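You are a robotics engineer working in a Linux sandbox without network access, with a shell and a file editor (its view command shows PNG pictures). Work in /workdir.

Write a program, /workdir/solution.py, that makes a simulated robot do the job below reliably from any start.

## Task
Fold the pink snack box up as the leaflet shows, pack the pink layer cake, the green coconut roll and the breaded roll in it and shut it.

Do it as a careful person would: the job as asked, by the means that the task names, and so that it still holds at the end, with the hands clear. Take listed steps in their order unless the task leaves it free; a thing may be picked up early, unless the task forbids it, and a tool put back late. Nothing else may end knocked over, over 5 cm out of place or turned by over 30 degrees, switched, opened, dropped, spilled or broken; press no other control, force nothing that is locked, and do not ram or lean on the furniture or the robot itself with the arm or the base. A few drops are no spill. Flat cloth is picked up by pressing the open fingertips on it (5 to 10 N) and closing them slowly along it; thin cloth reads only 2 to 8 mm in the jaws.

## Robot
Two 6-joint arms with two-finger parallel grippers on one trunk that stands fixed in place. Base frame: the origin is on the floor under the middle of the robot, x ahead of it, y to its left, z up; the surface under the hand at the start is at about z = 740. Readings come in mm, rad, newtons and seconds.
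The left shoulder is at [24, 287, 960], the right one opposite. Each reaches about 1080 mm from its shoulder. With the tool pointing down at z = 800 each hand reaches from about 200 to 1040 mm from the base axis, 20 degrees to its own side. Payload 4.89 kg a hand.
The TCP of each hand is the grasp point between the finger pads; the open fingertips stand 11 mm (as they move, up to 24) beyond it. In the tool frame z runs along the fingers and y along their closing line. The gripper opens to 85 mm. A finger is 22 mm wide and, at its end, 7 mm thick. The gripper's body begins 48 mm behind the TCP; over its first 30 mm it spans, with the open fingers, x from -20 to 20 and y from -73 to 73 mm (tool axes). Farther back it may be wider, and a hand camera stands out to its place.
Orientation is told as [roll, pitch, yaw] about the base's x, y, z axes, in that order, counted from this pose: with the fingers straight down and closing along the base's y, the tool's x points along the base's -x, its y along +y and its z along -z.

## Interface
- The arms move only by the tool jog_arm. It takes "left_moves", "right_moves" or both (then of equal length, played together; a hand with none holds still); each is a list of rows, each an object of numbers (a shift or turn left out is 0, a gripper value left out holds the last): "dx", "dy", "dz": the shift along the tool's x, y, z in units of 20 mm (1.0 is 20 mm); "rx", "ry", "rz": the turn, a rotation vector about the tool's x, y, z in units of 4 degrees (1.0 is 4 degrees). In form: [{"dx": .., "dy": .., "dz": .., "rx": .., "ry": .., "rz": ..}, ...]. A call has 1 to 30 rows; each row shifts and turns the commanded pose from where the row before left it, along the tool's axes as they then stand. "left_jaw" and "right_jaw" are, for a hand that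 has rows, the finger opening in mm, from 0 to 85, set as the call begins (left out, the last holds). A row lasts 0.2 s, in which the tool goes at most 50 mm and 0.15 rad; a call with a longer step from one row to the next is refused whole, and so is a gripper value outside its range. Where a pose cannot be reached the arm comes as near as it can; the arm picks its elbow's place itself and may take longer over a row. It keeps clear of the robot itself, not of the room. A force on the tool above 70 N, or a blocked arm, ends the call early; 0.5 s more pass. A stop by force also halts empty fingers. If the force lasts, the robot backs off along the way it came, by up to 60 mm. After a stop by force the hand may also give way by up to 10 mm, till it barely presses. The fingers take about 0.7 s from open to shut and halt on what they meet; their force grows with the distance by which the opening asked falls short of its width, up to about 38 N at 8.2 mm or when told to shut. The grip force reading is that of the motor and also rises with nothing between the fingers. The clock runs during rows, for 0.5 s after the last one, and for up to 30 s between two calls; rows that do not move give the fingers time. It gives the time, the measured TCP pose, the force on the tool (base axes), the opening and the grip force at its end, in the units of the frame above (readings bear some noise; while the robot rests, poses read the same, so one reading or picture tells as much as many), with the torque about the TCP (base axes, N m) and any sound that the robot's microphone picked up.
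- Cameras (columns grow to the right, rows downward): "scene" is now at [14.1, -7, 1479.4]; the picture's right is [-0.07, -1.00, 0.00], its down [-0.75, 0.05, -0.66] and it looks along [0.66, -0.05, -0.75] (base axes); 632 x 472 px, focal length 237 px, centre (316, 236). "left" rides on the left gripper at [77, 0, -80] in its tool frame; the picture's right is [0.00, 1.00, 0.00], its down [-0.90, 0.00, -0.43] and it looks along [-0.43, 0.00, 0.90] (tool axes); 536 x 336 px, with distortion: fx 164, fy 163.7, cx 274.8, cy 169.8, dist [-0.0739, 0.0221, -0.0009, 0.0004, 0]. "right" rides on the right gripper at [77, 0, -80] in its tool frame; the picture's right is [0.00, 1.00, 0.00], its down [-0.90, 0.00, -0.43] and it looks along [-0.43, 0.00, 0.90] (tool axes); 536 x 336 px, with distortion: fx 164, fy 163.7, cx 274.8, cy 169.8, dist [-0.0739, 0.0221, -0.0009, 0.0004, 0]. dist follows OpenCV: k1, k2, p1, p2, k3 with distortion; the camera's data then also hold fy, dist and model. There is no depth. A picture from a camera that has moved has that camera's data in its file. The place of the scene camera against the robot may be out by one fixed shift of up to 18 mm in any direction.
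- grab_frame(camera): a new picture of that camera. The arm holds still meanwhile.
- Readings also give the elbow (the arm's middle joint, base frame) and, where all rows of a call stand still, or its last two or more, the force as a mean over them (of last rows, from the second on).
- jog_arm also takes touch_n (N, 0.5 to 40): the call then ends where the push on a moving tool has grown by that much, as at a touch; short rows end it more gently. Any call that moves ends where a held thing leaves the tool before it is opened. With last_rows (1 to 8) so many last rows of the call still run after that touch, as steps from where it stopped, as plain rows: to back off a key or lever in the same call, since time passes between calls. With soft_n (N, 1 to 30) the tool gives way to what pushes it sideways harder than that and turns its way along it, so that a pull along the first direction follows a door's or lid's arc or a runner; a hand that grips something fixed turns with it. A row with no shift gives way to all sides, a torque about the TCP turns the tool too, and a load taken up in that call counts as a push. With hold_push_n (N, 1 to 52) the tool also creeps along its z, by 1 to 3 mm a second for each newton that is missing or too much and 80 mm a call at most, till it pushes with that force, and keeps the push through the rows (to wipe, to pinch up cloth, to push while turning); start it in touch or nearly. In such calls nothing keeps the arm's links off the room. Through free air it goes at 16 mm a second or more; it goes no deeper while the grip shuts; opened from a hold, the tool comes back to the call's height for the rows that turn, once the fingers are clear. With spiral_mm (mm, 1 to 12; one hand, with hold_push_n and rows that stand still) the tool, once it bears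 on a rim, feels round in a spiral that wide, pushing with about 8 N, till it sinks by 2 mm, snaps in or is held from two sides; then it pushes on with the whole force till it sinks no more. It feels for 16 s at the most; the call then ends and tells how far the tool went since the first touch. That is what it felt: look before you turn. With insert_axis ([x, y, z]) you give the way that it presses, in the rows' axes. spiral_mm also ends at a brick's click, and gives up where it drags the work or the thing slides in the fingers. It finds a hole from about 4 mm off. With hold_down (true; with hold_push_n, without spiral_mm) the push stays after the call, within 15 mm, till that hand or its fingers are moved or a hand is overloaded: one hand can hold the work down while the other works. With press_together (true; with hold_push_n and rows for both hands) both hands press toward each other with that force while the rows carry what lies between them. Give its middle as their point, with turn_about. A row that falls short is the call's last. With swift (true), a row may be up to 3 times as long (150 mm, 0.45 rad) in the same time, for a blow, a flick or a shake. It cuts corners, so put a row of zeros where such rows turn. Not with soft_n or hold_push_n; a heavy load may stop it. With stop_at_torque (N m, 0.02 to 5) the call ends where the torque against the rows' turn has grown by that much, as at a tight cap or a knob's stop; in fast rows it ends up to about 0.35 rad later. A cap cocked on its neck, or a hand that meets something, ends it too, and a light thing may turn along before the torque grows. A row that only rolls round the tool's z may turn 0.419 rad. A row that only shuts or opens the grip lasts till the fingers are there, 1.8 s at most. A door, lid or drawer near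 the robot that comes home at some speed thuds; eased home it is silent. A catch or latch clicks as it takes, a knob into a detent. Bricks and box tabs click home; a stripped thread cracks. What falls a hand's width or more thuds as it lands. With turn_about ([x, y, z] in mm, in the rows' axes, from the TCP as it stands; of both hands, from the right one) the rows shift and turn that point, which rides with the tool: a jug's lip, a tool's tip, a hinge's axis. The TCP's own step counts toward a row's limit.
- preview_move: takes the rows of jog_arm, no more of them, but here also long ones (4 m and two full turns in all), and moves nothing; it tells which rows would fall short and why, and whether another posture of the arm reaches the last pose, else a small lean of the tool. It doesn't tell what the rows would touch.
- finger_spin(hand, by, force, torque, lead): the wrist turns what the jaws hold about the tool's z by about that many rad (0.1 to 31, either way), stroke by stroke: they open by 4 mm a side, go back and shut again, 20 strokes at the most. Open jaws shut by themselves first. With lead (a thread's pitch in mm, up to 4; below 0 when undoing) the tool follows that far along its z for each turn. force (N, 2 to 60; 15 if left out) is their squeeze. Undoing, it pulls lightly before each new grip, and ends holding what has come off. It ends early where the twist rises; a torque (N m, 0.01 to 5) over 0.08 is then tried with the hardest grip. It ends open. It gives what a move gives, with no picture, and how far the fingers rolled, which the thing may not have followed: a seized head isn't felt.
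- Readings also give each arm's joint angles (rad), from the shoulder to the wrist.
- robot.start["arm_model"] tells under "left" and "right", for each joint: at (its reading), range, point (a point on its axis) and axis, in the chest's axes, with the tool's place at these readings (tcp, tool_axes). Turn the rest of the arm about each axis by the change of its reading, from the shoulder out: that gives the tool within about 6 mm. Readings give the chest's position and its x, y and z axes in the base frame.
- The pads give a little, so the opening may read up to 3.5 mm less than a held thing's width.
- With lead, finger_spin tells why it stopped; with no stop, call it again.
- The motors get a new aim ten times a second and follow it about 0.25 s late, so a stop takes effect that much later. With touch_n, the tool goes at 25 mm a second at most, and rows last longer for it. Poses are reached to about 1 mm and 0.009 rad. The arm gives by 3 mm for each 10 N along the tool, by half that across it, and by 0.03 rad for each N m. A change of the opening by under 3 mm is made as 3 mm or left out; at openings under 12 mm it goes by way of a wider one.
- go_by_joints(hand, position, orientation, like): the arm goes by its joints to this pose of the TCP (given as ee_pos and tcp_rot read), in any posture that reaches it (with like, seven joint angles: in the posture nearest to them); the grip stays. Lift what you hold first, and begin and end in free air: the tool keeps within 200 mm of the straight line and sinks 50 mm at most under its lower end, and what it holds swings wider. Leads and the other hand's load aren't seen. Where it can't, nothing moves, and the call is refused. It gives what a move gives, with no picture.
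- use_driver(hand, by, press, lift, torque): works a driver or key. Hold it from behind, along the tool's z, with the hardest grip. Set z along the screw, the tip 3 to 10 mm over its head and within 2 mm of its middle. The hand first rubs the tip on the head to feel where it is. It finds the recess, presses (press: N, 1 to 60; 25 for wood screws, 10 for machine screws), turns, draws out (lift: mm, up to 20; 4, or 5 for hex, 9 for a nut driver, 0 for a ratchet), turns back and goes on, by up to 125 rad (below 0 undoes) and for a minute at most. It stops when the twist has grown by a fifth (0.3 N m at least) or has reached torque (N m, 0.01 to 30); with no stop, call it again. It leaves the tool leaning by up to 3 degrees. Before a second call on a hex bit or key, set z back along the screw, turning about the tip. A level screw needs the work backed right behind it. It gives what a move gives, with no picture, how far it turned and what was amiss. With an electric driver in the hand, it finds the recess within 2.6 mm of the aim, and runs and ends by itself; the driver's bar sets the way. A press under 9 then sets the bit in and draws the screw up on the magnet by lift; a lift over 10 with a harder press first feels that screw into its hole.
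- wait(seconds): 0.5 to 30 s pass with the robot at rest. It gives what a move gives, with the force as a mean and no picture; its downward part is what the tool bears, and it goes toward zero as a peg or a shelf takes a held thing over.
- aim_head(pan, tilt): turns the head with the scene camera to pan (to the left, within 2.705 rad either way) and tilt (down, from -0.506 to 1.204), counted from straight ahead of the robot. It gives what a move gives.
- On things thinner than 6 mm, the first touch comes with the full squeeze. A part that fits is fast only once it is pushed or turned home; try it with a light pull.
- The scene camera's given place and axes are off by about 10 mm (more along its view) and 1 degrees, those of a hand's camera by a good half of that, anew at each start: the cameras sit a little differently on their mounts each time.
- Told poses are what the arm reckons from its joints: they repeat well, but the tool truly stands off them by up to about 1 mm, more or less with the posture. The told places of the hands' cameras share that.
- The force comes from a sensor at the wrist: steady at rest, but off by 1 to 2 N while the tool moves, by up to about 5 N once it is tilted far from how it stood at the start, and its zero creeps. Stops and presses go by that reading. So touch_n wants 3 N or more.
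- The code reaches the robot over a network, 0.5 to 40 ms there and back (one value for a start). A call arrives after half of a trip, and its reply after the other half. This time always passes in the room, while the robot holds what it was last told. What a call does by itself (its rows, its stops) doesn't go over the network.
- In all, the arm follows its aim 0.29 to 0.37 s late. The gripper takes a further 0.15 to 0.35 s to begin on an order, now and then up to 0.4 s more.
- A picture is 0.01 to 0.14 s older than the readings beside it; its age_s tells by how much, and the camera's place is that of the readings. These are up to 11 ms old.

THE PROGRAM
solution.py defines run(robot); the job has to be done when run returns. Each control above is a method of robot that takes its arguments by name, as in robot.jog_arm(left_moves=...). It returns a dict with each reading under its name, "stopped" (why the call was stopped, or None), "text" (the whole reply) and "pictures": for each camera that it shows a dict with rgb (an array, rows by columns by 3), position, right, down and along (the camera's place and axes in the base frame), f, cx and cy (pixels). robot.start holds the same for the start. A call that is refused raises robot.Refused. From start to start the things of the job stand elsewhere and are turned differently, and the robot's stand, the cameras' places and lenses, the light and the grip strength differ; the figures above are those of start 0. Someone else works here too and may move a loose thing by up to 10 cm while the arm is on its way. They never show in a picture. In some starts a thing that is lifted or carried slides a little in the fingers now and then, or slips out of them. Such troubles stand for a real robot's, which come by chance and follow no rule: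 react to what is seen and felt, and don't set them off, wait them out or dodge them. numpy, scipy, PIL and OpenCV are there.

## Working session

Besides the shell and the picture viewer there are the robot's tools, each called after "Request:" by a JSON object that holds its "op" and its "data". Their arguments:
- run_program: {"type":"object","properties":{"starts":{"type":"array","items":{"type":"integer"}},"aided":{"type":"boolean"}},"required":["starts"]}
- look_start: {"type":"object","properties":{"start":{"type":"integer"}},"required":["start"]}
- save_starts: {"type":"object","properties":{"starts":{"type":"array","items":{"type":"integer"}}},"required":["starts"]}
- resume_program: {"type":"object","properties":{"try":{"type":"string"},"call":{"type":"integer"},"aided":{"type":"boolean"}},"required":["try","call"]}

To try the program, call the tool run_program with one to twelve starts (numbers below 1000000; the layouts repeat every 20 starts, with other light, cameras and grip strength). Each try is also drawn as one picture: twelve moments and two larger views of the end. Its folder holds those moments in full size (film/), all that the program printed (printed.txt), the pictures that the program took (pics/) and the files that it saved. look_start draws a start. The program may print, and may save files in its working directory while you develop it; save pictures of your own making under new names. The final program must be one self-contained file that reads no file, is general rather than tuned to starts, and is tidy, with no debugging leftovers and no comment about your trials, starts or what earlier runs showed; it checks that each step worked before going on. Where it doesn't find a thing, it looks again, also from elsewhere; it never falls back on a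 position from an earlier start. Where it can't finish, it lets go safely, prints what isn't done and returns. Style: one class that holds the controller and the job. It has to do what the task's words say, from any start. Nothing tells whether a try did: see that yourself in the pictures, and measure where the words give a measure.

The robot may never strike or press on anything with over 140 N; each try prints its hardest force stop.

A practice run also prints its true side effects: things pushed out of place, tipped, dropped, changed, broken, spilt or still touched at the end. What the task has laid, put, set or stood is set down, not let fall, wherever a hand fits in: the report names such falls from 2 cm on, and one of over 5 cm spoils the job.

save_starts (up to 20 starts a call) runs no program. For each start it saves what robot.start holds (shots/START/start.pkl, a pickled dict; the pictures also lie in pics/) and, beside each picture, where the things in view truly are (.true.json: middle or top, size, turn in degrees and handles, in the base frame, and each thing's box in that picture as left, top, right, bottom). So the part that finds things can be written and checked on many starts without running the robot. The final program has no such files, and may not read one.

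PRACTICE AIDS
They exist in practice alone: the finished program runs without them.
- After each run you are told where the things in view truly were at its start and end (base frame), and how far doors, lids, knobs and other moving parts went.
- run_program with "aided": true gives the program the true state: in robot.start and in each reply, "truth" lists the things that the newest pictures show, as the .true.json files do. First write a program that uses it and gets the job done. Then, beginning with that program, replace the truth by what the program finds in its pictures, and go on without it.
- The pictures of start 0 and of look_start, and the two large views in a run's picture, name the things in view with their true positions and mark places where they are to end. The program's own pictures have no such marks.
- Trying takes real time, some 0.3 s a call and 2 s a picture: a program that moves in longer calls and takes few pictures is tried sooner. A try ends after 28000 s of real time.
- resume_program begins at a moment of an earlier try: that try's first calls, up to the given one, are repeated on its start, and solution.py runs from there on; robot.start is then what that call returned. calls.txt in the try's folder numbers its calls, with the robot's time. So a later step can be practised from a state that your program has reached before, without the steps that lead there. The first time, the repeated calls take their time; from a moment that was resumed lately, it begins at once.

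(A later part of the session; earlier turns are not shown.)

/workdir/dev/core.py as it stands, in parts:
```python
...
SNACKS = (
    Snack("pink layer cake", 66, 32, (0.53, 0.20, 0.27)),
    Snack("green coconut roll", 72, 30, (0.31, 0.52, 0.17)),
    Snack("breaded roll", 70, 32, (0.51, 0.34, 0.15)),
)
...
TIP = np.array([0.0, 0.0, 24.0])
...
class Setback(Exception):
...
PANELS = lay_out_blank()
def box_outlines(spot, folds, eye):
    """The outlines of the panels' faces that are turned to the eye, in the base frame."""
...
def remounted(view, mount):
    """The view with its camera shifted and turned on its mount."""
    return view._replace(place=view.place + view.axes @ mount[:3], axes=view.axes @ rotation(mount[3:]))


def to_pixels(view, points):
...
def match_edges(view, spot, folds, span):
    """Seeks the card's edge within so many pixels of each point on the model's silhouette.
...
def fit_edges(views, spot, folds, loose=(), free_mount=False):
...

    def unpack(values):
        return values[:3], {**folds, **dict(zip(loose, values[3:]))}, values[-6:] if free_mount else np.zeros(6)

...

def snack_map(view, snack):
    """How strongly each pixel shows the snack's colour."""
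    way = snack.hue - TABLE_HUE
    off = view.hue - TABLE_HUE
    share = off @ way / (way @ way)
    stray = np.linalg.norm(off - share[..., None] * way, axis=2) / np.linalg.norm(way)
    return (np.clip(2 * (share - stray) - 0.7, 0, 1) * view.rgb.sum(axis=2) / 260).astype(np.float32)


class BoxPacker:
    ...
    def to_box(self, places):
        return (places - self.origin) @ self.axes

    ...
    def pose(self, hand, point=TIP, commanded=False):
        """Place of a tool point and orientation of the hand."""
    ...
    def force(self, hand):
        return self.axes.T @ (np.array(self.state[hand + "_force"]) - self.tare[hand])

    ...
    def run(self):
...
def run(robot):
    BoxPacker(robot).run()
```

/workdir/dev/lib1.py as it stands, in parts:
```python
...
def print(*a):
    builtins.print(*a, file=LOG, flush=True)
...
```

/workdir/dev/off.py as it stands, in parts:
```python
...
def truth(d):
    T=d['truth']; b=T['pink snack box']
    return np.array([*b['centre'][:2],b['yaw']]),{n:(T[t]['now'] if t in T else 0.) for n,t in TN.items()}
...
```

```bash
cd /workdir/dev; sed -n 420,980p core.py
```

```text
    def chart(self, view, image, middle, span, pitch):
        """One of a view's maps redrawn on the level plane round a place, and the places of its cells."""
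        steps = np.arange(-span, span + 1, pitch)
        cells = middle + np.dstack([*np.meshgrid(steps, steps), np.zeros((len(steps), len(steps)))])
        return sample(image, to_pixels(view, self.to_base(cells))), cells

    def search_box(self, view):
        """The spot where the box's shape covers the most pink, and how well it covers there."""
        eye = self.to_box(view.place)
        outlines = [self.to_box(outline) for outline in box_outlines(self.spot, self.folds, view.place)]
        shadows = [eye + (outline - eye) * eye[2] / np.maximum(eye[2] - outline[:, 2:], 80) for outline in outlines]
        chart, cells = self.chart(view, view.pink, np.zeros(3), 480, 4)
        angles = np.arange(-60, 61, 3)
        cover = np.array([stencil_mean(chart, shadows, angle, 4) for angle in angles])
        best, row, column = np.unravel_index(cover.argmax(), cover.shape)
        return np.array([*self.to_base(cells[row, column])[:2], self.spot[2] + angles[best]]), cover.max()

    def fit_box(self, view):
        """Brings the box's spot and loose folds up to date; tells whether the view bears them out."""
        fits = []
        for spot in (self.spot, self.search_box(view)[0]):
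            folds = self.folds
            fits.append(fit_edges([view], spot, folds, self.loose))
            for name in self.loose * 2:
                trials = [{**folds, name: angle} for angle in (folds[name], *range(0, 110, 6))]
                folds = max(trials, key=lambda trial: overlap(view, spot, trial))
            if folds != self.folds:
                fits.append(fit_edges([view], spot, folds, self.loose))
        merits = [overlap(view, spot, folds) + 2 * agreeing for spot, folds, _, agreeing in fits]
        merits[0] += 100  # what was expected stands unless something else is clearly better
        self.merits = merits
        spot, folds, _, agreeing = fits[np.argmax(merits)]
        inside = view.pink[silhouette(view, spot, folds) > 0]
        if agreeing < 40 or inside.sum() < 0.8 * np.abs(inside).sum():
            return False
        self.spot, self.folds = spot, folds
        return True

    def locate(self, hand):
        """Looks at the box from the hand's end of it, from higher up if need be."""
        if hand == "right":
            lookout = np.array([0, -70, 125])
        else:
            lookout = np.array([0, 185, 160] if self.lid_is_flat() else [0, 290, 170])
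        for aside, higher in ((0, 0), (0, 0), (-60, 60), (0, 0), (40, 130), (0, 0)):
            self.travel(hand, lookout + (aside, 0, higher), across(hand, 15))
            before = self.spot
            if self.fit_box(self.look(hand)) and np.abs(self.spot - before).max() < 20:
                return
        raise Setback("the box is not to be seen")

    def lid_is_flat(self):
        return "lid" not in self.loose and not self.folds["lid"]

    def find_blank(self):
        for y in (100, -50, 250):
            self.spot = np.array([620.0, y, 0.0])
            self.travel("left", (0, 0, 260), along("left"))
            self.spot, cover = self.search_box(self.look("left"))
            if cover > 0.55:
                return
        raise Setback("the flat box is not to be seen")

    def calibrate(self, hand):
        """Learns a camera's colours and its seat on its mount from several views of the flat blank."""
        self.stand_by(OTHER[hand])
        middle = np.array([0, 30 + 30 * OUTWARD[hand], 130])
        views = []
        for axes in (across(hand), along(hand, 25), turn("z", 70 * OUTWARD[hand]) @ along(hand), along(hand, -10)):
            self.travel(hand, middle, axes)
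            views.append(self.look(hand))
        spot = self.search_box(views[-1])[0]
        card = np.vstack([view.rgb[silhouette(view, spot, self.folds) * view.pink > 0.5] for view in views])
        if len(card) < 10000:
            raise Setback("the flat box is not where it was")
        self.balance[hand] = self.balance[hand] * CARD_RGB / np.median(card, axis=0)
        views = [make_view(view.lens, self.balance[hand]) for view in views]
        spot, _, mount, agreeing = fit_edges(views, spot, self.folds, free_mount=True)
        if agreeing < 100 * len(views):
            raise Setback("the views of the flat box do not agree")
        self.spot, self.mounts[hand] = spot, mount

    def find_table_edge(self):
        """The x of the table's brown near edge beside the box, and the edge's turn."""
        square = self.axes.T
        self.travel("left", square @ (-260, 60, 150), square @ turn("y", -15) @ along("left"))
        view = self.look("left")
        brown = np.clip(view.hue @ np.float32([0, 1, -1]), 0, 0.15) * (view.pink < 0)
        steps, angles = np.arange(-320.0, 0), np.arange(-10, 11)
        cells = np.dstack(np.broadcast_arrays(steps, np.arange(-250.0, 250, 4)[:, None], 0))
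        lines = [sample(brown, to_pixels(view, self.origin + cells @ turn("z", a).T)).mean(axis=0) for a in angles]
        drops = np.array(lines)[:, :-6] - np.array(lines)[:, 6:]
        best, step = np.unravel_index(drops.argmax(), drops.shape)
        if drops.max() < 0.02:
            raise Setback("the table's edge is not to be seen")
        return self.spot[0] + steps[step + 3], angles[best]

    def spot_snack(self, view, snack, near, span):
        """The snack's place and turn, if it lies within the span of a place at its own height."""
        chart, cells = self.chart(view, snack_map(view, snack), near, span + 50, 1.5)
        body = np.array([(-1, -1), (1, -1), (1, 1), (-1, 1)]) * (snack.width / 2, snack.length / 2)
        flank = body * (0.15, 0.9) + (snack.width / 2 + 6, 0)
        angles = np.arange(-118, 61, 3)
        contrast = []
        for angle in angles:
            inside, *flanks = [stencil_mean(chart, [shape], angle, 1.5) for shape in (body, flank, -flank)]
            contrast.append((inside - np.maximum(*flanks)) * (np.abs(cells - near).max(axis=2) <= span))
        best, row, column = np.unravel_index(np.argmax(contrast), np.shape(contrast))
        self.contrast = np.max(contrast)
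        if np.max(contrast) < 0.17:
            return None
        self.snack_places[snack] = self.to_base(cells[row, column])
        return cells[row, column], angles[best]

    def find_snack(self, snack):
        """Looks down on the place where the snack was last seen, then all round."""
        around = [(0, -280), (0, -120), (0, 0), (120, -280), (-120, -280), (0, -430), (120, -100)]
        places = [self.axes.T @ (x, y, 0) for x, y in around]
        if snack in self.snack_places:
            places.insert(0, self.to_box(self.snack_places[snack]))
        for x, y, _ in places:
            self.travel("right", (x, min(y + 60, 20), 125), across("right"), jaw=50)
            found = self.spot_snack(self.look("right"), snack, (x, y, 18), 130)
            if found:
                return found
        raise Setback(f"the {snack.name} is not to be seen")

    def survey(self):
        """Finds the things and picks a spot near the table's edge with room for the hands all round."""
        self.find_blank()
        self.calibrate("left")
        edge, angle = self.find_table_edge()
        self.calibrate("right")
        for snack in SNACKS:
            self.find_snack(snack)
        dish = np.median([place[1] for place in self.snack_places.values()])
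        self.work_spot = np.array([edge + 105, dish + 275, angle])

    # ------------------------------------------------------------------ folding

    def slide_to_work_spot(self):
        """Slides the box along the table under both hands."""
        places = {"left": np.array([30.0, 170.0, CARD]), "right": np.array([0.0, -10.0, CARD])}
        for limits in ((16, 16, 6), (7, 7, 3), (10, 10, 4), (16, 16, 6)):
            if np.all(np.abs(self.work_spot - self.spot) < limits):
                return
            for hand, place in places.items():
                self.press_on(hand, place, 0, 8, TIP)
            shift, spin = self.to_box((*self.work_spot[:2], TABLE_Z)), self.work_spot[2] - self.spot[2]
            order = {}
            for hand in places:
                place, axes = self.pose(hand, commanded=True)
                turns = [(share, turn("z", share * spin)) for share in sweep(0, 1.1, 0.045)]
                path = [(share * shift + turned @ place, turned @ axes) for share, turned in turns]
                order[hand + "_moves"] = self.plan_rows(hand, path, TIP, 45)
            self.jog(**order)
            for hand in places:
                self.ease_off(hand)
            self.stand_by("left")
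            self.locate("right")
        raise Setback("the box would not slide")

    def hold_down(self, hand, y, lean, load):
        """Has one hand hold the card against the table and the other look where it then lies."""
        place = np.array([0, y, CARD])
        for _ in range(4):
            if self.holder == hand and np.linalg.norm(self.pose(hand, HEEL)[0] - place) < 8:
                self.bear(hand, load)
                return
            self.let_go()
            self.locate("right")
            self.slide_to_work_spot()
            self.press_on(hand, place, lean, load, HEEL)
            self.holder = hand
            self.locate(OTHER[hand])
        raise Setback("the box would not be held")

    def hold_rim(self, lean, load):
        """Holds the box by the front wall's outer top edge, the fingertip reaching in over it."""
        place, point = np.array([0, -WALL_Y - CARD / 2, RIM_Z]), TOE + (9, 0, 0)
        self.let_go()
        self.locate("right")
        self.press_on("right", place, lean, load, point)
        self.holder = "right"
        self.locate("left")
        if np.linalg.norm(self.pose("right", point)[0] - place) > 8:
            raise Setback("the finger is not on the box's rim")

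    def expect(self, folds):
        """Notes the angles at which the folds now in hand should come to rest."""
        self.loose = tuple(folds)
        self.folds = {**self.folds, **folds}

    def check_fold(self, hand, name, least):
        self.locate(hand)
        if self.folds[name] < least:
            raise Setback(f"the {name} stands at {self.folds[name]:.0f} degrees")

    def pry_up(self, hand, crease, out, length, axes, angle):
        """Gets a finger's flank under the edge of a flat panel.

        The flank presses on the edge and rises with it, which leaves the edge standing off the
        table; then it takes the edge again from lower down. Returns the tool point that touches
        and the function that gives its place for a fold angle and a distance from the crease.
        """
        point = TOE if axes[:, 0] @ out > 0 else HEEL

        def arc(angle, radius):
            c, s = cos_sin(angle)
            return crease + (radius * c + CARD / 2 * s) * out + (radius * s - CARD / 2 * c + 0.5) * UP

        # Each new go presses harder, and every other one stays above a table edge that may be in the way.
        squeeze, level = 14 + 1.5 * self.setbacks, (1.2 if self.setbacks % 2 else -3) * UP
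        self.travel(hand, crease + (length + 8) * out + 5 * UP, axes, point)
        self.wait(0.5)
        self.zero_force(hand)
        self.bear(self.holder, self.force(self.holder)[2], 0.4 * squeeze * out)
        radius = length - squeeze / ARM_STIFFNESS
        self.move(hand, arc(0, length + 5) + level + UP, arc(0, radius) + level, point=point, step=2, pressing=True)
        radius -= np.clip((squeeze - self.force(hand) @ out) / ARM_STIFFNESS, -2, 4)
        self.move(hand, *[arc(a, radius) for a in sweep(2, angle, 2)], point=point, pressing=True)
        self.wait(2)
        self.log("pried", hand, point)
        clear = arc(0, length + 9) + UP
        self.move(hand, arc(angle, length), (*clear[:2], arc(angle, length)[2]), clear, point=point, step=5)
        return point, arc

    def fold_panel(self, hand, name, offset, length, angle, dwell):
        """Folds a flat panel over to an angle, holds it there and lets it spring back."""
        panel, rest, radius = PANELS[name], 0.58 * angle, length - 7.5
        axes = along(hand) if panel.out[0] else across(hand)
        self.expect({name: rest})
        self.travel(hand, 60 * panel.out * (1, 0, 0) + (0, 300 if hand == "left" else -100, 110), axes)
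        point, arc = self.pry_up(hand, panel.crease + (0, offset, 0), panel.out, length, axes, 36)
        self.move(hand, *[arc(a, radius) for a in sweep(2, angle, 5)], point=point, step=4, pressing=True)
        self.wait(dwell)
        self.log("creased", hand, point)
        self.move(hand, *[arc(a, radius) for a in sweep(angle, rest - 18, 9)], point=point)
        self.travel(hand, 60 * panel.out * (1, 0, 0) + (0, 300 if hand == "left" else -100, 110), axes)
        self.check_fold(hand, name, rest - 12)

    def fold_side(self, side):
        self.hold_down("left", 15, 40, 32)
        self.fold_panel("right", side + " side", -12, WALL, 153, 8)

    def sweep_ear(self, hand, side, angle):
        """Sweeps the ear on the hand's end of a standing side round its crease."""

        def place(a):
            c, s = cos_sin(a)
            off = CARD / 2 + 10.5 * abs(c) + 11 * abs(s)
            return SIDES[side] * (SIDE_X - 36 * s + off * c), OUTWARD[hand] * (EAR_Y + 36 * c + off * s), 12

        self.travel(hand, place(-30), across(hand))
        self.move(hand, *map(place, sweep(-15, angle, 7)), pressing=True)
        self.wait(5)
        self.log("ear", hand)
        self.move(hand, *map(place, sweep(angle, 0.58 * angle - 14, 9)))

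    def fold_front_ear(self, side):
        """Folds the ear in, then pushes its side square so that the front wall can roll over both."""
        self.hold_down("left", 15, 40, 32)
        self.expect({side + " front ear": 90, side + " side": 89})
        self.sweep_ear("right", side, 156)
        square_up = ((120, -90), (120, -50), (SIDE_X + 11, -50), (120, -50))
        self.move("right", *[(SIDES[side] * x, y, 30) for x, y in square_up], step=8)
        self.check_fold("right", side + " front ear", 40)

    def fold_front_wall(self):
        """Stands the front wall up and rolls its inner half over the ears, down into the box."""
        self.hold_down("left", 15, 40, 32)
        self.expect({"front wall": 90, "wall top": 90, "inner wall": 90})
        self.clicks = 0
        panel, length = PANELS["front wall"], WALL + WALL_TOP + INNER_WALL
        _, arc = self.pry_up("right", panel.crease, panel.out, length, across("right"), 32)
        rise = [arc(a, length - np.interp(a, [0, 30, 72], [6.5, 8, 14])) for a in sweep(1, 72, 3)]
        self.move("right", *rise, (0, -89, 70), (0, -83, 42), (0, -67, 42), point=TOE, step=5, pressing=True)
        self.wait(3)
        self.log("raised", "right", TOE)

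        def place(dip, radius):
            return (0, -63, 54) + turn("x", -dip) @ (0, radius, CARD / 2)

        self.move("right", *[place(dip, 42) for dip in sweep(-95, -40, 6)], point=TOE, step=5, pressing=True)
        for dip in (-20, -4):
            self.move("right", place(dip, 40), point=TOE, step=3, pressing=True)
        self.log("level", "right", TOE)
        for dip, radius in ((-3, 42), (5, 41), (15, 41), (30, 43), (50, 48), (62, 50)):
            self.move("right", place(dip, radius), point=HEEL, step=2, pressing=True)
            self.log("dip%d" % dip, "right", HEEL)
        self.tuck_tabs(0)
        self.check_fold("right", "front wall", 80)

    def tuck_tabs(self, x):
        """Pushes the inner wall's foot up to the slots and presses the wall down into them."""
        self.bear("left", 40, (0, 8, 0))
        for y, z in ((-46, 8), (-54, 8), (-60, 11), (-65, 19), (-65, 5)):
            self.move("right", (x, y, z), point=HEEL, step=2, pressing=True)
            self.log("in", "right", HEEL)
        self.move("right", (x, -56, 10), (x, -45, 16), point=HEEL, step=3)
        self.bear("left", 32)
        self.press_on("right", np.array([x, -63, RIM_Z]), 0, 42, TIP)
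        self.wait(1)
        self.log("seated", "right")
        self.ease_off("right")

    def lock_front_wall(self):
        """Goes over the tabs again unless both have been heard to click."""
        for x in (0, TAB_X, -TAB_X):
            if self.clicks < 2:
                self.hold_down("left", 15, 40, 32)
                self.travel("right", (x, -32, 8), across("right"), HEEL, touch_n=10)
                self.tuck_tabs(x)
        if self.clicks < 2:
            raise Setback("the tabs did not click home")
        self.folds.update({name: 90 for name in PANELS if self.folds[name]})
        self.loose = ()

    def fold_back_ear(self, side):
        self.hold_down("right", 0, 35, 20)
        self.expect({side + " back ear": 95})
        self.sweep_ear("left", side, 160)
        self.check_fold("left", side + " back ear", 40)

    def fold_wing(self, side):
        self.hold_down("right", 160, 36, 32)
        self.fold_panel("left", side + " wing", 200, FLAP, 160, 6)

    def fold_flap(self):
        """Creases the flap only part of the way: its spring against the front wall keeps the lid shut."""
        self.hold_down("right", 160, 36, 32)
        self.fold_panel("left", "flap", 0, FLAP, 113, 2)

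    def lift_lid(self):
        """Hooks a finger under the slanting flap and bends the lid up enough to reach beneath it."""
        self.hold_rim(20, 22)
        self.expect({"lid": 16})

        def arc(angle, radius):
            return (0, LID_Y, CARD / 2) + turn("x", angle) @ (0, radius, 7.5)

        self.travel("left", arc(0, LID + 27), across("left", 22), TOE)
        rise = [arc(a, LID - 1 - self.setbacks) for a in sweep(0, 40, 2)]
        self.move("left", *rise, point=TOE, step=7, pressing=True)
        self.wait(5)
        self.log("lifted", "left", TOE)
        self.move("left", *[arc(a, LID + 36 - a) for a in sweep(36, 8, 4)], (0, 290, 30), point=TOE)
        self.check_fold("left", "lid", 11)

    def raise_back_wall(self):
        """Swings the lid up till the back wall stands, then lets it lean back out of the way."""
        if self.holder != "right":
            self.hold_rim(20, 22)
        self.expect({"back wall": 45, "lid": 20})
        flank = turn("x", 55) @ (0, 25, 0)
        self.travel("left", (0, 280, 15), across("left", 35), TOE)
        self.move("left", (0, 222, 15), point=TOE, step=8, touch_n=12)
        lift = [on_lid(wall, lid, LID) - flank for wall, lid in ((0, 22), (0, 32), (10, 35), (20, 35))]
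        swing = [on_lid(wall, 36, 98) for wall in sweep(30, 90, 12)]
        self.move("left", *lift, *swing, point=TOE, step=5, pressing=True)
        self.wait(5)
        self.log("up", "left", TOE)
        back = [on_lid(wall, lid, 98) for wall, lid in ((75, 34), (60, 28), (48, 22), (36, 16))]
        self.move("left", *back, (0, 250, 110), point=TOE, step=8)
        self.check_fold("left", "back wall", 25)
        self.loose = ()
        self.let_go()

    # ------------------------------------------------------------------ packing

    def set_jaw(self, opening):
        self.jog(right_moves=[{}], right_jaw=float(opening))

    def grip_gently(self, width):
        """Closes a millimetre at a time till the snack is felt: any tighter and it keeps a dent."""
        for opening in range(width - 1, width - 14, -1):
            self.set_jaw(opening)
            for _ in range(4):
                if self.state["right_gripper_width"] > opening + 0.45:
                    self.set_jaw(opening + 5)
                    self.set_jaw(opening)
            squeezes = []
            for _ in range(4):
                self.wait(0.5)
                squeezes.append(self.state["right_finger_force"])
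            self.say("grip", opening, self.state["right_gripper_width"], squeezes)
            if np.mean(squeezes) > 0.3:
                return
            self.set_jaw(opening + 4)
        raise Setback("the fingers met nothing")

    def held_offset(self, view, snack):
        """Where the snack sits from the fingertips, if it is between them."""
        tips, axes = self.pose("right")
        found = self.spot_snack(view, snack, tips + 8 * UP, 25)
        if found and abs((found[0] - tips) @ axes[:, 1]) < 5 and self.state["right_finger_force"] > 0.1:
            return (found[0] - tips) * (1, 1, 0)
        return None

    def pick_up(self, snack):
        """Takes the snack across its middle; returns the pose in which it was taken."""
        place, angle = self.find_snack(snack)
        for _ in range(4):
            by_box = np.all(np.abs(place[:2]) < (SIDE_X + 40, WALL_Y + 20))
            over, axes = (*place[:2], 85 if by_box else 38), turn("z", angle) @ across("right")
            self.travel("right", over, axes, jaw=snack.width + (10 if by_box else 22), height=over[2])
            aimed = place
            place, angle = self.spot_snack(self.look("right"), snack, (*place[:2], 16), 40) or self.find_snack(snack)
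            if np.linalg.norm((place - aimed)[:2]) < 6:
                break
        else:
            raise Setback(f"the {snack.name} does not keep its place")
        grasp = (*place[:2], 8), turn("z", angle) @ across("right")
        self.move("right", ((*place[:2], over[2] - 4), grasp[1]), grasp, step=4, touch_n=4)
        self.grip_gently(snack.width)
        return grasp

    def set_down(self, place, axes):
        self.move("right", ((*place[:2], self.pose("right")[0][2]), axes), step=15)
        try:
            self.move("right", (*place[:2], 8), step=5, touch_n=5)
        except Setback:
            if self.pose("right")[0][2] > 18:
                raise
        self.log("down", "right")
        self.set_jaw(self.state["right_gripper_width"] + 7)
        self.move("right", (*place[:2], 70), step=12)

    def lay_in(self, snack, slot):
        """Carries the held snack low to the box, over its front wall and down to its place."""
        here = self.pose("right")[0]
        self.move("right", (*here[:2], 20), (*here[:2], 36), step=6)
        if here[1] < -125:
            self.move("right", ((slot[0], -125, 36), across("right")), step=18)
        self.move("right", (*self.pose("right")[0][:2], 68), ((*slot[:2], 68), across("right")), step=18)
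        view = self.look("right")
        if not self.fit_box(view):
            raise Setback("the box is not under the hand")
        offset = self.held_offset(view, snack)
        self.say("offset", offset)
        if offset is None:
            raise Setback(f"the {snack.name} is not in the fingers")
        self.set_down(slot - offset, across("right"))

    def check_packed(self, *snacks):
        self.travel("right", (0, 20, 100), across("right"), jaw=85)
        view = self.look("right")
        self.fit_box(view)
        for snack in snacks:
            place, angle = self.spot_snack(view, snack, (0, 0, 16), 70) or self.find_snack(snack)
            extent = np.abs(turn("z", angle)) @ (snack.width / 2, snack.length / 2, 0)
            if np.any((np.abs(place - (0, 4, 0)) + extent)[:2] > (76, 53)):
                raise Setback(f"the {snack.name} does not lie well inside the box")

    def pack(self, snack, x):
        self.locate("right")
        grasp = self.pick_up(snack)
        taken_at = self.to_base(grasp[0]), self.axes @ grasp[1]
        try:
            self.lay_in(snack, np.array([x, 5.0, 0.0]))
        except Setback:
            self.snack_places[snack] = self.to_base(self.pose("right")[0])
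            if self.held_offset(self.look("right"), snack) is None:
                self.set_jaw(snack.width + 8)
            else:
                self.move("right", (*self.pose("right")[0][:2], 68), step=12)
                self.set_down(self.to_box(taken_at[0]), self.axes.T @ taken_at[1])
            raise
        self.check_packed(snack)

    # ------------------------------------------------------------------ shutting

    def shut_lid(self):
        """The left hand lowers the lid while the right one tucks its flap in behind the front wall."""
        self.hold_rim(35, 15)
        self.expect({"back wall": 89, "lid": 91, "flap": 88})
        self.travel("left", on_lid(32, 14, 60) + (0, 90, 0), across("left", 35), TOE, height=130)
        swing = ((38, 18, 60), (50, 23, 60), (62, 28, 55), (74, 33, 50), (88, 38, 50), (88, 48, 50), (88, 57, 50))
        self.move("left", *[on_lid(*stage) for stage in swing], point=TOE, step=5, pressing=True)
        self.log("swung", "left", TOE)
        self.holder = "left"
        self.move("right", self.pose("right")[0], self.pose("right")[0] + (0, -10, 5), step=4)
        self.move("right", (0, -105, 58), ((0, -105, 56), across("right")), point=TOE, step=10)
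        self.move("left", on_lid(88, 75, 28), point=HEEL, step=3, pressing=True)
        self.log("low", "left", HEEL)
        self.move("right", (0, -53, 56), point=TOE, step=3, pressing=True)
        self.log("push", "right", TOE)
        self.move("right", (0, -53, 49), point=TOE, step=3, pressing=True)
        self.move("left", *[on_lid(85, lid, 28) for lid in (80, 88, 96)], point=HEEL, step=1, pressing=True)
        self.log("shut", "left", HEEL)
        self.move("right", (0, -53, 55), (0, -80, 56), point=TOE, step=3)
        self.wait(4)
        self.log("free", "left", HEEL)
        self.ease_off("left")
        self.check_fold("right", "lid", 75)
        self.stand_by("right")
        self.travel("left", (0, -25, RIM_Z + 25), across("left", 20), HEEL)
        self.move("left", (0, -25, RIM_Z - 2), point=HEEL, step=3, pressing=True)
        self.wait(6)
        self.log("press", "left", HEEL)
        self.let_go()
        self.wait(10)
        self.check_fold("right", "lid", 83)

    # ------------------------------------------------------------------ the job

    def attempt(self, step, *arguments):
        """Does a step, beginning it afresh after each setback."""
        for self.setbacks in range(5):
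            try:
                if self.setbacks:
                    self.let_go()
                return step(*arguments)
            except Setback as setback:
                self.say("SETBACK", step.__name__, setback)
                if self.setbacks == 4:
                    raise setback

    def fold_box(self):
        self.attempt(self.survey)
        for side in ("far", "near"):
            self.attempt(self.fold_side, side)
        for side in ("near", "far"):
            self.attempt(self.fold_front_ear, side)
        self.attempt(self.fold_front_wall)
        self.attempt(self.lock_front_wall)
        for step in (self.fold_back_ear, self.fold_wing):
            for side in ("near", "far"):
                self.attempt(step, side)
        for step in (self.fold_flap, self.lift_lid, self.raise_back_wall):
            self.attempt(step)

    def pack_snacks(self):
        row = sorted(SNACKS, key=lambda snack: self.snack_places[snack][0])
        for snack in SNACKS:
            self.attempt(self.pack, snack, 49.0 * (row.index(snack) - 1))
        self.attempt(self.check_packed, *SNACKS)

    def shut_box(self):
        self.attempt(self.shut_lid)

    def run(self):
        stages = {"folding the box": self.fold_box, "packing it": self.pack_snacks, "shutting it": self.shut_box}
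        for done, stage in enumerate(stages.values()):
            try:
                stage()
            except Setback as setback:
                print(f"Not done: {', '.join(list(stages)[done:])} ({setback}).")
                try:
                    self.let_go()
                except Setback as stop:
                    print(f"The hands could not be cleared ({stop}).")
                return
        print("The box is folded, packed and shut.")


def run(robot):
    BoxPacker(robot).run()
```

```bash
cd /workdir/dev; cat aid.py; cat mk pr off.py; cat /tmp/u.py; cat /tmp/t.py
```

```text
# ---- development aids
import pickle
np.set_printoptions(precision=1, suppress=True, linewidth=200)
LOG = open('log.txt', 'w'); CALLS = open('all.txt', 'w')
SHORT = {'back wall':'BW','left side':'LS','right side':'RS','left back ear':'LBE','right back ear':'RBE','left front ear':'LFE','right front ear':'RFE','lid':'LID','front wall':'FW','wall top':'WT','inner wall':'IW','left lid wing':'LW','right lid wing':'RW','lid flap':'FL'}
class Dev(BoxPacker):
    def __init__(self, robot):
        super().__init__(robot)
        self.truth = {}; self.told = {}; self.seen = {}; self.calls = self.shots = 0
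        if 'left_ee_pos' not in robot.start: self.wait(0.5)
        self.note(self.state)
    def note(self, r):
        t = r.get('truth') or []
        if isinstance(t, dict): t = t['things']
        self.seen = {x['name']: x for x in t}
        self.truth.update(self.seen)
    def take_reply(self, r):
        super().take_reply(r); self.note(r)
        self.calls += 1
        print(self.calls, '%.1f' % r['time_s'], *['%s %s e%s f%s' % (h[0], self.pose(h)[0], self.pose(h)[0] - self.pose(h, commanded=True)[0], self.force(h)) for h in ('left', 'right')], file=CALLS, flush=True)
        odd = [l for l in r['text'].split('\n') if l and not l.startswith(('time_s', 'left', 'right', 'chest', 'head', 'stops so far'))]
        if odd: self.say('TEXT', str(odd)[:150])
    def say(self, *a):
        print('%.1f' % self.state['time_s'], *a, file=LOG, flush=True)
    def angles(self):
        out = []
        for n, s in SHORT.items():
            x = self.seen.get('pink snack box ' + n)
            if x and abs(x['now'] - self.told.get(s, 0)) > .6:
                self.told[s] = x['now']; out.append('%s=%.0f' % (s, x['now']))
        b = self.seen.get('pink snack box')
        if b:
            v = '(%d,%d,%d)' % (*b['centre'][:2], b['yaw'])
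            if v != self.told.get('box'): out.append(v)
            self.told['box'] = v
        return ' '.join(out)
    def log(self, tag, hand, point=TIP):
        f = lambda v: ','.join('%.0f' % x for x in v)
        self.say(tag, ','.join('%.1f' % x for x in self.pose(hand, point)[0]), 'L', f(self.force('left')), 'R', f(self.force('right')), self.angles(), *(['w', self.state[hand + '_gripper_width']] if self.state[hand + '_gripper_width'] > 1 else []))
    def look(self, cam):
        r = self.robot.grab_frame(camera=cam); self.note(r); self.shots += 1
        pickle.dump(dict(pic=r['pictures'][cam], cam=cam, truth=dict(self.truth), seen=list(self.seen), state={k: v for k, v in self.state.items() if k not in ('pictures', 'truth')}), open('s%03d_%s.pkl' % (self.shots, cam), 'wb'))
        return r['pictures'][cam]
    def find_snack(self, name):
        t = self.truth[name]
        return self.axes.T @ (np.array(t['centre']) - self.origin), (t['yaw'] - np.degrees(np.arctan2(self.axes[1, 0], self.axes[0, 0]))) % 180 - 90
    def locate(self, hand=None):
        if hand:
            self.stand_by(hand); self.look('left'); self.look('right')
        b = self.truth['pink snack box']
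        self.origin = np.array([*b['centre'][:2], 740.]); self.axes = turn('z', b['yaw'])
        num = den = 0
        for n in ('back wall', 'front wall', 'left side', 'right side', 'lid', 'lid flap', 'wall top', 'inner wall'):
            x = self.seen.get('pink snack box ' + n)
            for k in ('centre', 'pivot') if x else ():
                v = self.axes.T @ (np.array(x[k]) - self.origin)
                num += v[0] * v[1] * (1 if 'side' in n else -1); den += v[0]**2 + v[1]**2
        self.axes = turn('z', b['yaw'] + np.clip(np.degrees(num / (den + 1e4)), -.5, .5))
    def snap(self, cam, name):
        r = self.robot.grab_frame(camera=cam); self.note(r)
        pickle.dump(r['pictures'][cam], open(name + '.pkl', 'wb'))
        self.say('snap', name, self.angles())
#!/bin/bash
cd /workdir; cat dev/core.py dev/aid.py - > solution.py; python3 -m py_compile solution.py
#!/bin/bash
d=$(ls -d /workdir/runs/* | tail -${1:-1} | head -1); echo $d; cut -c1-${2:-200} $d/log.txt | sed 's/\.0,/,/g; s/  */ /g'
import sys,pickle,glob,time,numpy as np,cv2
sys.path.insert(0,'/workdir/dev')
from core import *
np.set_printoptions(precision=1,suppress=True,linewidth=200)
def L(f): return pickle.load(open(f,'rb'))
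def draw(view,spot,folds,k=2):
    im=cv2.resize(np.clip(view.rgb,0,255).astype(np.uint8),None,fx=k,fy=k,interpolation=cv2.INTER_CUBIC)
    im[cv2.resize((view.pink==0).astype(np.uint8),None,fx=k,fy=k)>0,2]+=60
    for o in box_outlines(spot,folds,view.place):
        cv2.polylines(im,[np.round((to_pixels(view,o)*k+(k-1)/2)*16).astype(np.int32)],True,(0,255,255),1,cv2.LINE_AA,4)
    c,f,n=match_edges(view,spot,folds,3)
    for p in f: cv2.circle(im,tuple(np.round(p*k+(k-1)/2).astype(int).tolist()),1,(255,255,0),-1)
    return im
def mont(ims,cols,out='/workdir/v/a.png'):
    ims=list(ims)
    while len(ims)%cols: ims.append(ims[0]*0)
    cv2.imwrite(out,np.vstack([np.hstack(ims[i:i+cols]) for i in range(0,len(ims),cols)])[:,:,::-1])
TN={n:'pink snack box '+n.replace('near','left').replace('far','right').replace('wing','lid wing').replace('flap','lid flap') for n in PANELS}
def truth(d):
    T=d['truth']; b=T['pink snack box']
    return np.array([*b['centre'][:2],b['yaw']]),{n:(T[t]['now'] if t in T else 0.) for n,t in TN.items()}
class Rb: start={}
def rig(d,bal,m):
    class R:
        start=d['state']
        def grab_frame(camera): return {'pictures':{camera:d['pic']}}
    b=BoxPacker(R); b.balance[d['cam']]=bal; b.mounts[d['cam']]=m
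    return b,b.look(d['cam'])
import sys; sys.path.insert(0,'/workdir/dev')
from off import *
cal=L('/tmp/cal.pkl'); ims=[]
for run in ('050_start7','050_start2'):
    fs=sorted(glob.glob(f'runs/{run}/s0*.pkl'))
    for i,loose in ((13,('far side',)),(15,('far side',)),(19,('far side','far front ear')),(21,('front wall','wall top','inner wall')),(22,('near back ear',)),(24,('near back ear',)),(26,('flap','far wing')),(30,('lid',)),(32,('lid','back wall')),(29,()),(33,()),(37,())):
        if i>len(fs): continue
        d=L(fs[i-1]); ts,fo=truth(d); bal,m=cal[run,d['cam']]; b,v=rig(d,bal,m)
        b.spot=ts+((30,-40,8) if len(sys.argv)>1 else (2,-2,1)); b.folds={**fo,**{n:(fo[n]+9 if fo[n]>5 else 89) for n in loose}}; b.loose=loose
        t=time.time(); ok=b.fit_box(v); ins=v.pink[silhouette(v,b.spot,b.folds)>0]
        print(i,ok,b.spot-ts,[(round(b.folds[n]),round(fo[n])) for n in loose],fit_edges([v],b.spot,b.folds,loose)[3],round(ins.sum()/abs(ins).sum(),2),np.array(b.merits)-max(b.merits))
        if run=='050_start7' and i in (19,21,26,30,32,37): ims.append(draw(v,b.spot,b.folds)[100:600,200:900])
mont(ims,3)
import sys; sys.path.insert(0,'/workdir/dev')
from off import *
flat=np.vstack([p.outline for p in PANELS.values()]); names=sum([[n]*len(p.outline) for n,p in PANELS.items()],[])
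tang=np.vstack([np.roll(p.outline,-1,0)-p.outline for p in PANELS.values()]); tang/=np.linalg.norm(tang,axis=1)[:,None]
acc={}; cal={}
for run in ('050_start7','050_start2'):
    fs=sorted(glob.glob(f'runs/{run}/s0*.pkl'))
    for h,ff in (('left',fs[:4]),('right',fs[4:8])):
        D=[L(f) for f in ff]; ts,fo=truth(D[0])
        views=[make_view(d['pic'],np.ones(3)) for d in D]
        card=np.vstack([v.rgb[silhouette(v,ts,fo)*v.pink>.5] for v in views]); bal=CARD_RGB/np.median(card,0)
        views=[make_view(d['pic'],bal) for d in D]
        s,_,m,n=fit_edges(views,ts,fo,free_mount=True); cal[run,h]=bal,m; print(s.round(2).tolist(),m,n)
        for v in views:
            v=remounted(v,m); c,f,nn=match_edges(v,s,fo,4); P=np.vstack(box_outlines(s,fo,v.place))[c]
            N=np.cross(tang[c],UP); p=to_pixels(v,P); g=((to_pixels(v,P+N@turn('z',s[2]).T)-p)*nn).sum(1)
            r=((f-p)*nn).sum(1)/np.abs(g)
            for i,ri,gi,Ni in zip(c,r,g,N):
                if abs(gi)>.45:
                    Ni=Ni*np.sign(gi); acc.setdefault((names[i].replace('near ','').replace('far ',''),int(round(np.degrees(np.arctan2(Ni[1],Ni[0]*np.sign(flat[i,0]+1e-6)))))),[]).append(ri)
pickle.dump(cal,open('/tmp/cal.pkl','wb'))
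for k,v in sorted(acc.items()):
    if len(v)>25: print(k,len(v),np.percentile(v,[20,50,80]))
```

```bash
cd /workdir/dev; python3 - <<'E'
s=open('core.py').read()
old=s[s.index("    def unpack(values):"):s.index("def snack_map")]
new='''    def unpack(changes):
        values = guess + leeway * changes
        return values[:3], {**folds, **dict(zip(loose, values[3:]))}, values[-6:] if free_mount else np.zeros(6)

    def misfit(changes, matches):
        spot, folds, mount = unpack(changes)
        gaps = [changes]
        for view, (chosen, found, normals) in zip(views, matches):
            points = np.vstack(box_outlines(spot, folds, view.place))[chosen]
            gaps.append(((to_pixels(remounted(view, mount), points) - found) * normals).sum(axis=1))
        return np.concatenate(gaps)

    changes = np.zeros(len(guess))
    for span in (14, 8, 4, 3):
        spot, folds, mount = unpack(changes)
        matches = [match_edges(remounted(view, mount), spot, folds, span) for view in views]
        result = least_squares(misfit, changes, args=(matches,), loss="cauchy", f_scale=span / 5, ftol=1e-4)
        changes = result.x
    return *unpack(changes), int((np.abs(result.fun[len(guess) :]) < 1.2).sum())


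'''
s=s.replace(old,new)
open('core.py','w').write(s)
E
cat > aid.py <<'E'


# ---- development aids
import pickle, time, base64
np.set_printoptions(precision=1, suppress=True, linewidth=200)
LOG = open('log.txt', 'w'); CALLS = open('all.txt', 'w')
TN = {n: 'pink snack box ' + n.replace('near', 'left').replace('far', 'right').replace('wing', 'lid wing').replace('flap', 'lid flap') for n in PANELS}
SHORT = {n: ''.join(w[0] for w in n.split()).upper() if ' ' in n else n.upper()[:3] for n in PANELS}
SHORT.update({'far wing': 'FWG', 'near wing': 'NWG'})
def fmt(v, p=0): return ','.join('%.*f' % (p, x) for x in v)
class Proxy:
    def __init__(self, robot, dev, first): self.r, self.dev, self.n = robot, dev, first
    def __getattr__(self, name):
        a = getattr(self.r, name)
        if name in ('start', 'Refused'): return a
        def call(**k):
            self.n += 1
            r = a(**k); self.dev.note(r)
            return r
        return call
class Dev(BoxPacker):
    KEEP = ('aims', 'tare', 'mounts', 'balance', 'spot', 'work_spot', 'folds', 'loose', 'holder', 'clicks')
    def __init__(self, robot, saved=None):
        self.truth = {}; self.told = {}; self.seen = {}; self.shots = 0
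        super().__init__(Proxy(robot, self, 0))
        if saved:
            saved = pickle.loads(base64.b64decode(saved))
            self.robot.n = saved.pop('n'); places = saved.pop('snack_places')
            self.snack_places = {s: places[s.name] for s in SNACKS if s.name in places}
            self.state = saved.pop('state'); self.__dict__.update(saved)
        self.note(robot.start)
    def note(self, r):
        t = r.get('truth') or []
        if isinstance(t, dict): t = t['things']
        self.seen = {x['name']: x for x in t}
        self.truth.update(self.seen)
    def slim(self): return {k: v for k, v in self.state.items() if k not in ('pictures', 'truth')}
    def attempt(self, step, *a):
        d = {k: getattr(self, k) for k in self.KEEP}
        d.update(n=self.robot.n, state=self.slim(), snack_places={s.name: p for s, p in self.snack_places.items()})
        pickle.dump(d, open('at%d.pkl' % self.robot.n, 'wb'))
        self.say('==', step.__name__, *[getattr(x, 'name', x) for x in a], 'call', self.robot.n)
        return super().attempt(step, *a)
    def take_reply(self, r):
        super().take_reply(r)
        print(self.robot.n, '%.1f' % r['time_s'], *['%s %s e%s f%s' % (h[0], self.pose(h)[0], self.pose(h)[0] - self.pose(h, commanded=True)[0], self.force(h)) for h in ('left', 'right')], r['right_gripper_width'], r['right_finger_force'], file=CALLS, flush=True)
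        odd = [l for l in r['text'].split('\n') if l and not l.startswith(('time_s', 'left', 'right', 'chest', 'head', 'stops so far'))]
        if odd: self.say('TEXT', str(odd)[:150])
    def say(self, *a):
        print('%.0f' % self.state['time_s'], *a, file=LOG, flush=True)
    def true_spot(self):
        b = self.seen.get('pink snack box')
        return np.array([*b['centre'][:2], b['yaw']]) if b else None
    def angles(self):
        out = []
        for n, s in SHORT.items():
            x = self.seen.get(TN[n])
            if x and abs(x['now'] - self.told.get(s, 0)) > 1.5:
                self.told[s] = x['now']; out.append('%s=%.0f' % (s, x['now']))
        b = self.true_spot()
        if b is not None:
            v = '(%s)' % fmt(b)
            if v != self.told.get('box'): out.append(v)
            self.told['box'] = v
        return ' '.join(out)
    def log(self, tag, hand, point=TIP):
        self.say(' .', tag, fmt(self.pose(hand, point)[0], 1), 'L', fmt(self.force('left')), 'R', fmt(self.force('right')), self.angles())
    def look(self, cam):
        v = super().look(cam); self.shots += 1; self.cam = cam
        pic = dict(v.lens); pic['png'] = cv2.imencode('.png', np.asarray(pic.pop('rgb'), np.uint8))[1]
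        pickle.dump(dict(pic=pic, cam=cam, truth=dict(self.truth), seen=list(self.seen), state=self.slim(), **{k: getattr(self, k) for k in self.KEEP}), open('s%03d.pkl' % self.shots, 'wb'))
        return v
    def fit_box(self, view, *a, **k):
        t0 = time.process_time(); ok = super().fit_box(view, *a, **k); t = self.true_spot()
        tr = lambda n: '/%.0f' % self.seen[TN[n]]['now'] if TN[n] in self.seen else ''
        self.say(' fit', self.shots, self.cam[0], '' if ok else 'FAILED', fmt(self.spot, 1) if t is None else 'err ' + fmt(self.spot - t, 1), *['%s %.0f%s' % (SHORT[n], self.folds[n], tr(n)) for n in self.loose])
        return ok
    def calibrate(self, hand):
        super().calibrate(hand); t = self.true_spot()
        self.say(' cal', hand, fmt(self.spot, 1) if t is None else 'err ' + fmt(self.spot - t, 1), 'mount', fmt(self.mounts[hand], 1), 'bal', fmt(self.balance[hand], 2))
    def find_table_edge(self):
        r = super().find_table_edge(); self.say(' edge', self.shots, fmt(r)); return r
    def spot_snack(self, view, snack, near, span):
        r = super().spot_snack(view, snack, near, span); t = self.seen.get(snack.name)
        s = 'none' if r is None else fmt([*r[0][:2], r[1]])
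        if t: s += ' true ' + fmt([*self.to_box(np.array(t['centre'], float)), (t['yaw'] - self.spot[2] + 30) % 180 - 120])
        self.say(' snack', self.shots, snack.name[:5], s, 'c%.2f' % self.contrast)
        return r
E
cat > rs <<'E'
#!/bin/bash
# rs RUNDIR CALL  (body of run on stdin)
cd /workdir; { echo "def run(robot):"; echo "    b = Dev(robot, '$(base64 -w0 runs/$1/at$2.pkl)')"; sed 's/^/    /'; } | dev/mk
E
chmod +x rs
cat > full <<'E'
#!/bin/bash
cd /workdir; printf 'def run(robot):\n    Dev(robot).run()\n' | dev/mk
E
chmod +x full
cd /workdir; python3 /tmp/u.py
```

```text
13 True [ 1.1 -0.1 -0.1] [(0, 0)] 211 0.98 [ -94.3   -0.4 -196.3    0. ]
15 True [ 1.1 -0.2 -0.2] [(87, 87)] 218 0.99 [   0.  -100.   -99.3 -101.9]
19 True [ 0.4 -0.2 -0.5] [(87, 88), (98, 90)] 191 0.99 [  0.  -97.  -98.7 -93.4]
21 True [ 0.5 -1.5 -0.3] [(86, 90), (102, 94), (84, 86)] 235 0.97 [   0.  -191.  -102.1  -99.9]
22 True [ 0.6 -1.3 -0.3] [(-22, -21)] 187 0.98 [-122.2    0.  -230.1   -7.4]
24 True [ 0.2 -1.3 -0.5] [(104, 95)] 166 0.98 [  0.  -96.1 -96. ]
26 True [ 0.8 -3.7  0.2] [(60, 61), (94, 94)] 185 0.99 [   0.  -100.  -100.4  -97.5]
30 True [ 0.2  1.5 -0.2] [(17, 15)] 137 0.96 [   0.   -99.  -100.6]
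32 True [ 1.6 -2.   0.5] [(19, 19), (45, 47)] 71 0.91 [   0.   -94.9 -898.3 -591.7]
29 True [-1.1  0.8  0.2] [] 84 0.99 [   0.  -110.8]
33 True [ 1.4 -1.1 -0.3] [] 155 0.93 [  0.  -78.2]
37 True [ 0.3  0.1 -0.5] [] 108 0.89 [    0.  -8278.5]
13 True [-0.9 -0.4  0.1] [(0, 0)] 255 0.98 [-264.6   -4.5 -362.3    0. ]
15 True [ 0.1 -0.2 -0.1] [(86, 87)] 250 0.99 [   0.   -99.4 -100.1  -98. ]
19 True [-0.9 -0.3 -0.2] [(86, 87), (98, 89)] 211 0.98 [  0.  -51.7 -99.  -79.1]
21 True [-0.6 -1.4 -0.2] [(86, 89), (101, 93), (85, 86)] 246 0.94 [  0.  -96.  -32.1 -99. ]
22 True [ 0.8 -0.5  0.2] [(-23, -21)] 211 0.99 [-209.8    0.  -309.8    0. ]
24 True [ 0.  -0.5 -0. ] [(104, 95)] 169 0.99 [   0.  -104.1 -100.  -104.1]
26 True [ 0.1 -2.5  0.1] [(59, 61), (95, 95)] 208 0.99 [  0.  -94.2 -99.  -91.7]
30 True [0.7 3.4 0.1] [(20, 18)] 176 0.96 [  0.  -92.5 -87.1 -90.8]
32 True [ 2.1 -1.8  0.9] [(23, 23), (42, 44)] 70 0.95 [    0.    -91.3 -1975.   -981.1]
29 True [ 1.1  1.6 -0.4] [] 73 1.0 [-149.8    0. ]
33 True [ 0.3 -1.9 -0.4] [] 157 0.93 [  0. -86.]
37 True [-0.6 -0.1 -0.1] [] 67 1.0 [    0.  -8591.8]
```

```bash
cd /workdir; dev/full; echo ok
```

```text
ok
```

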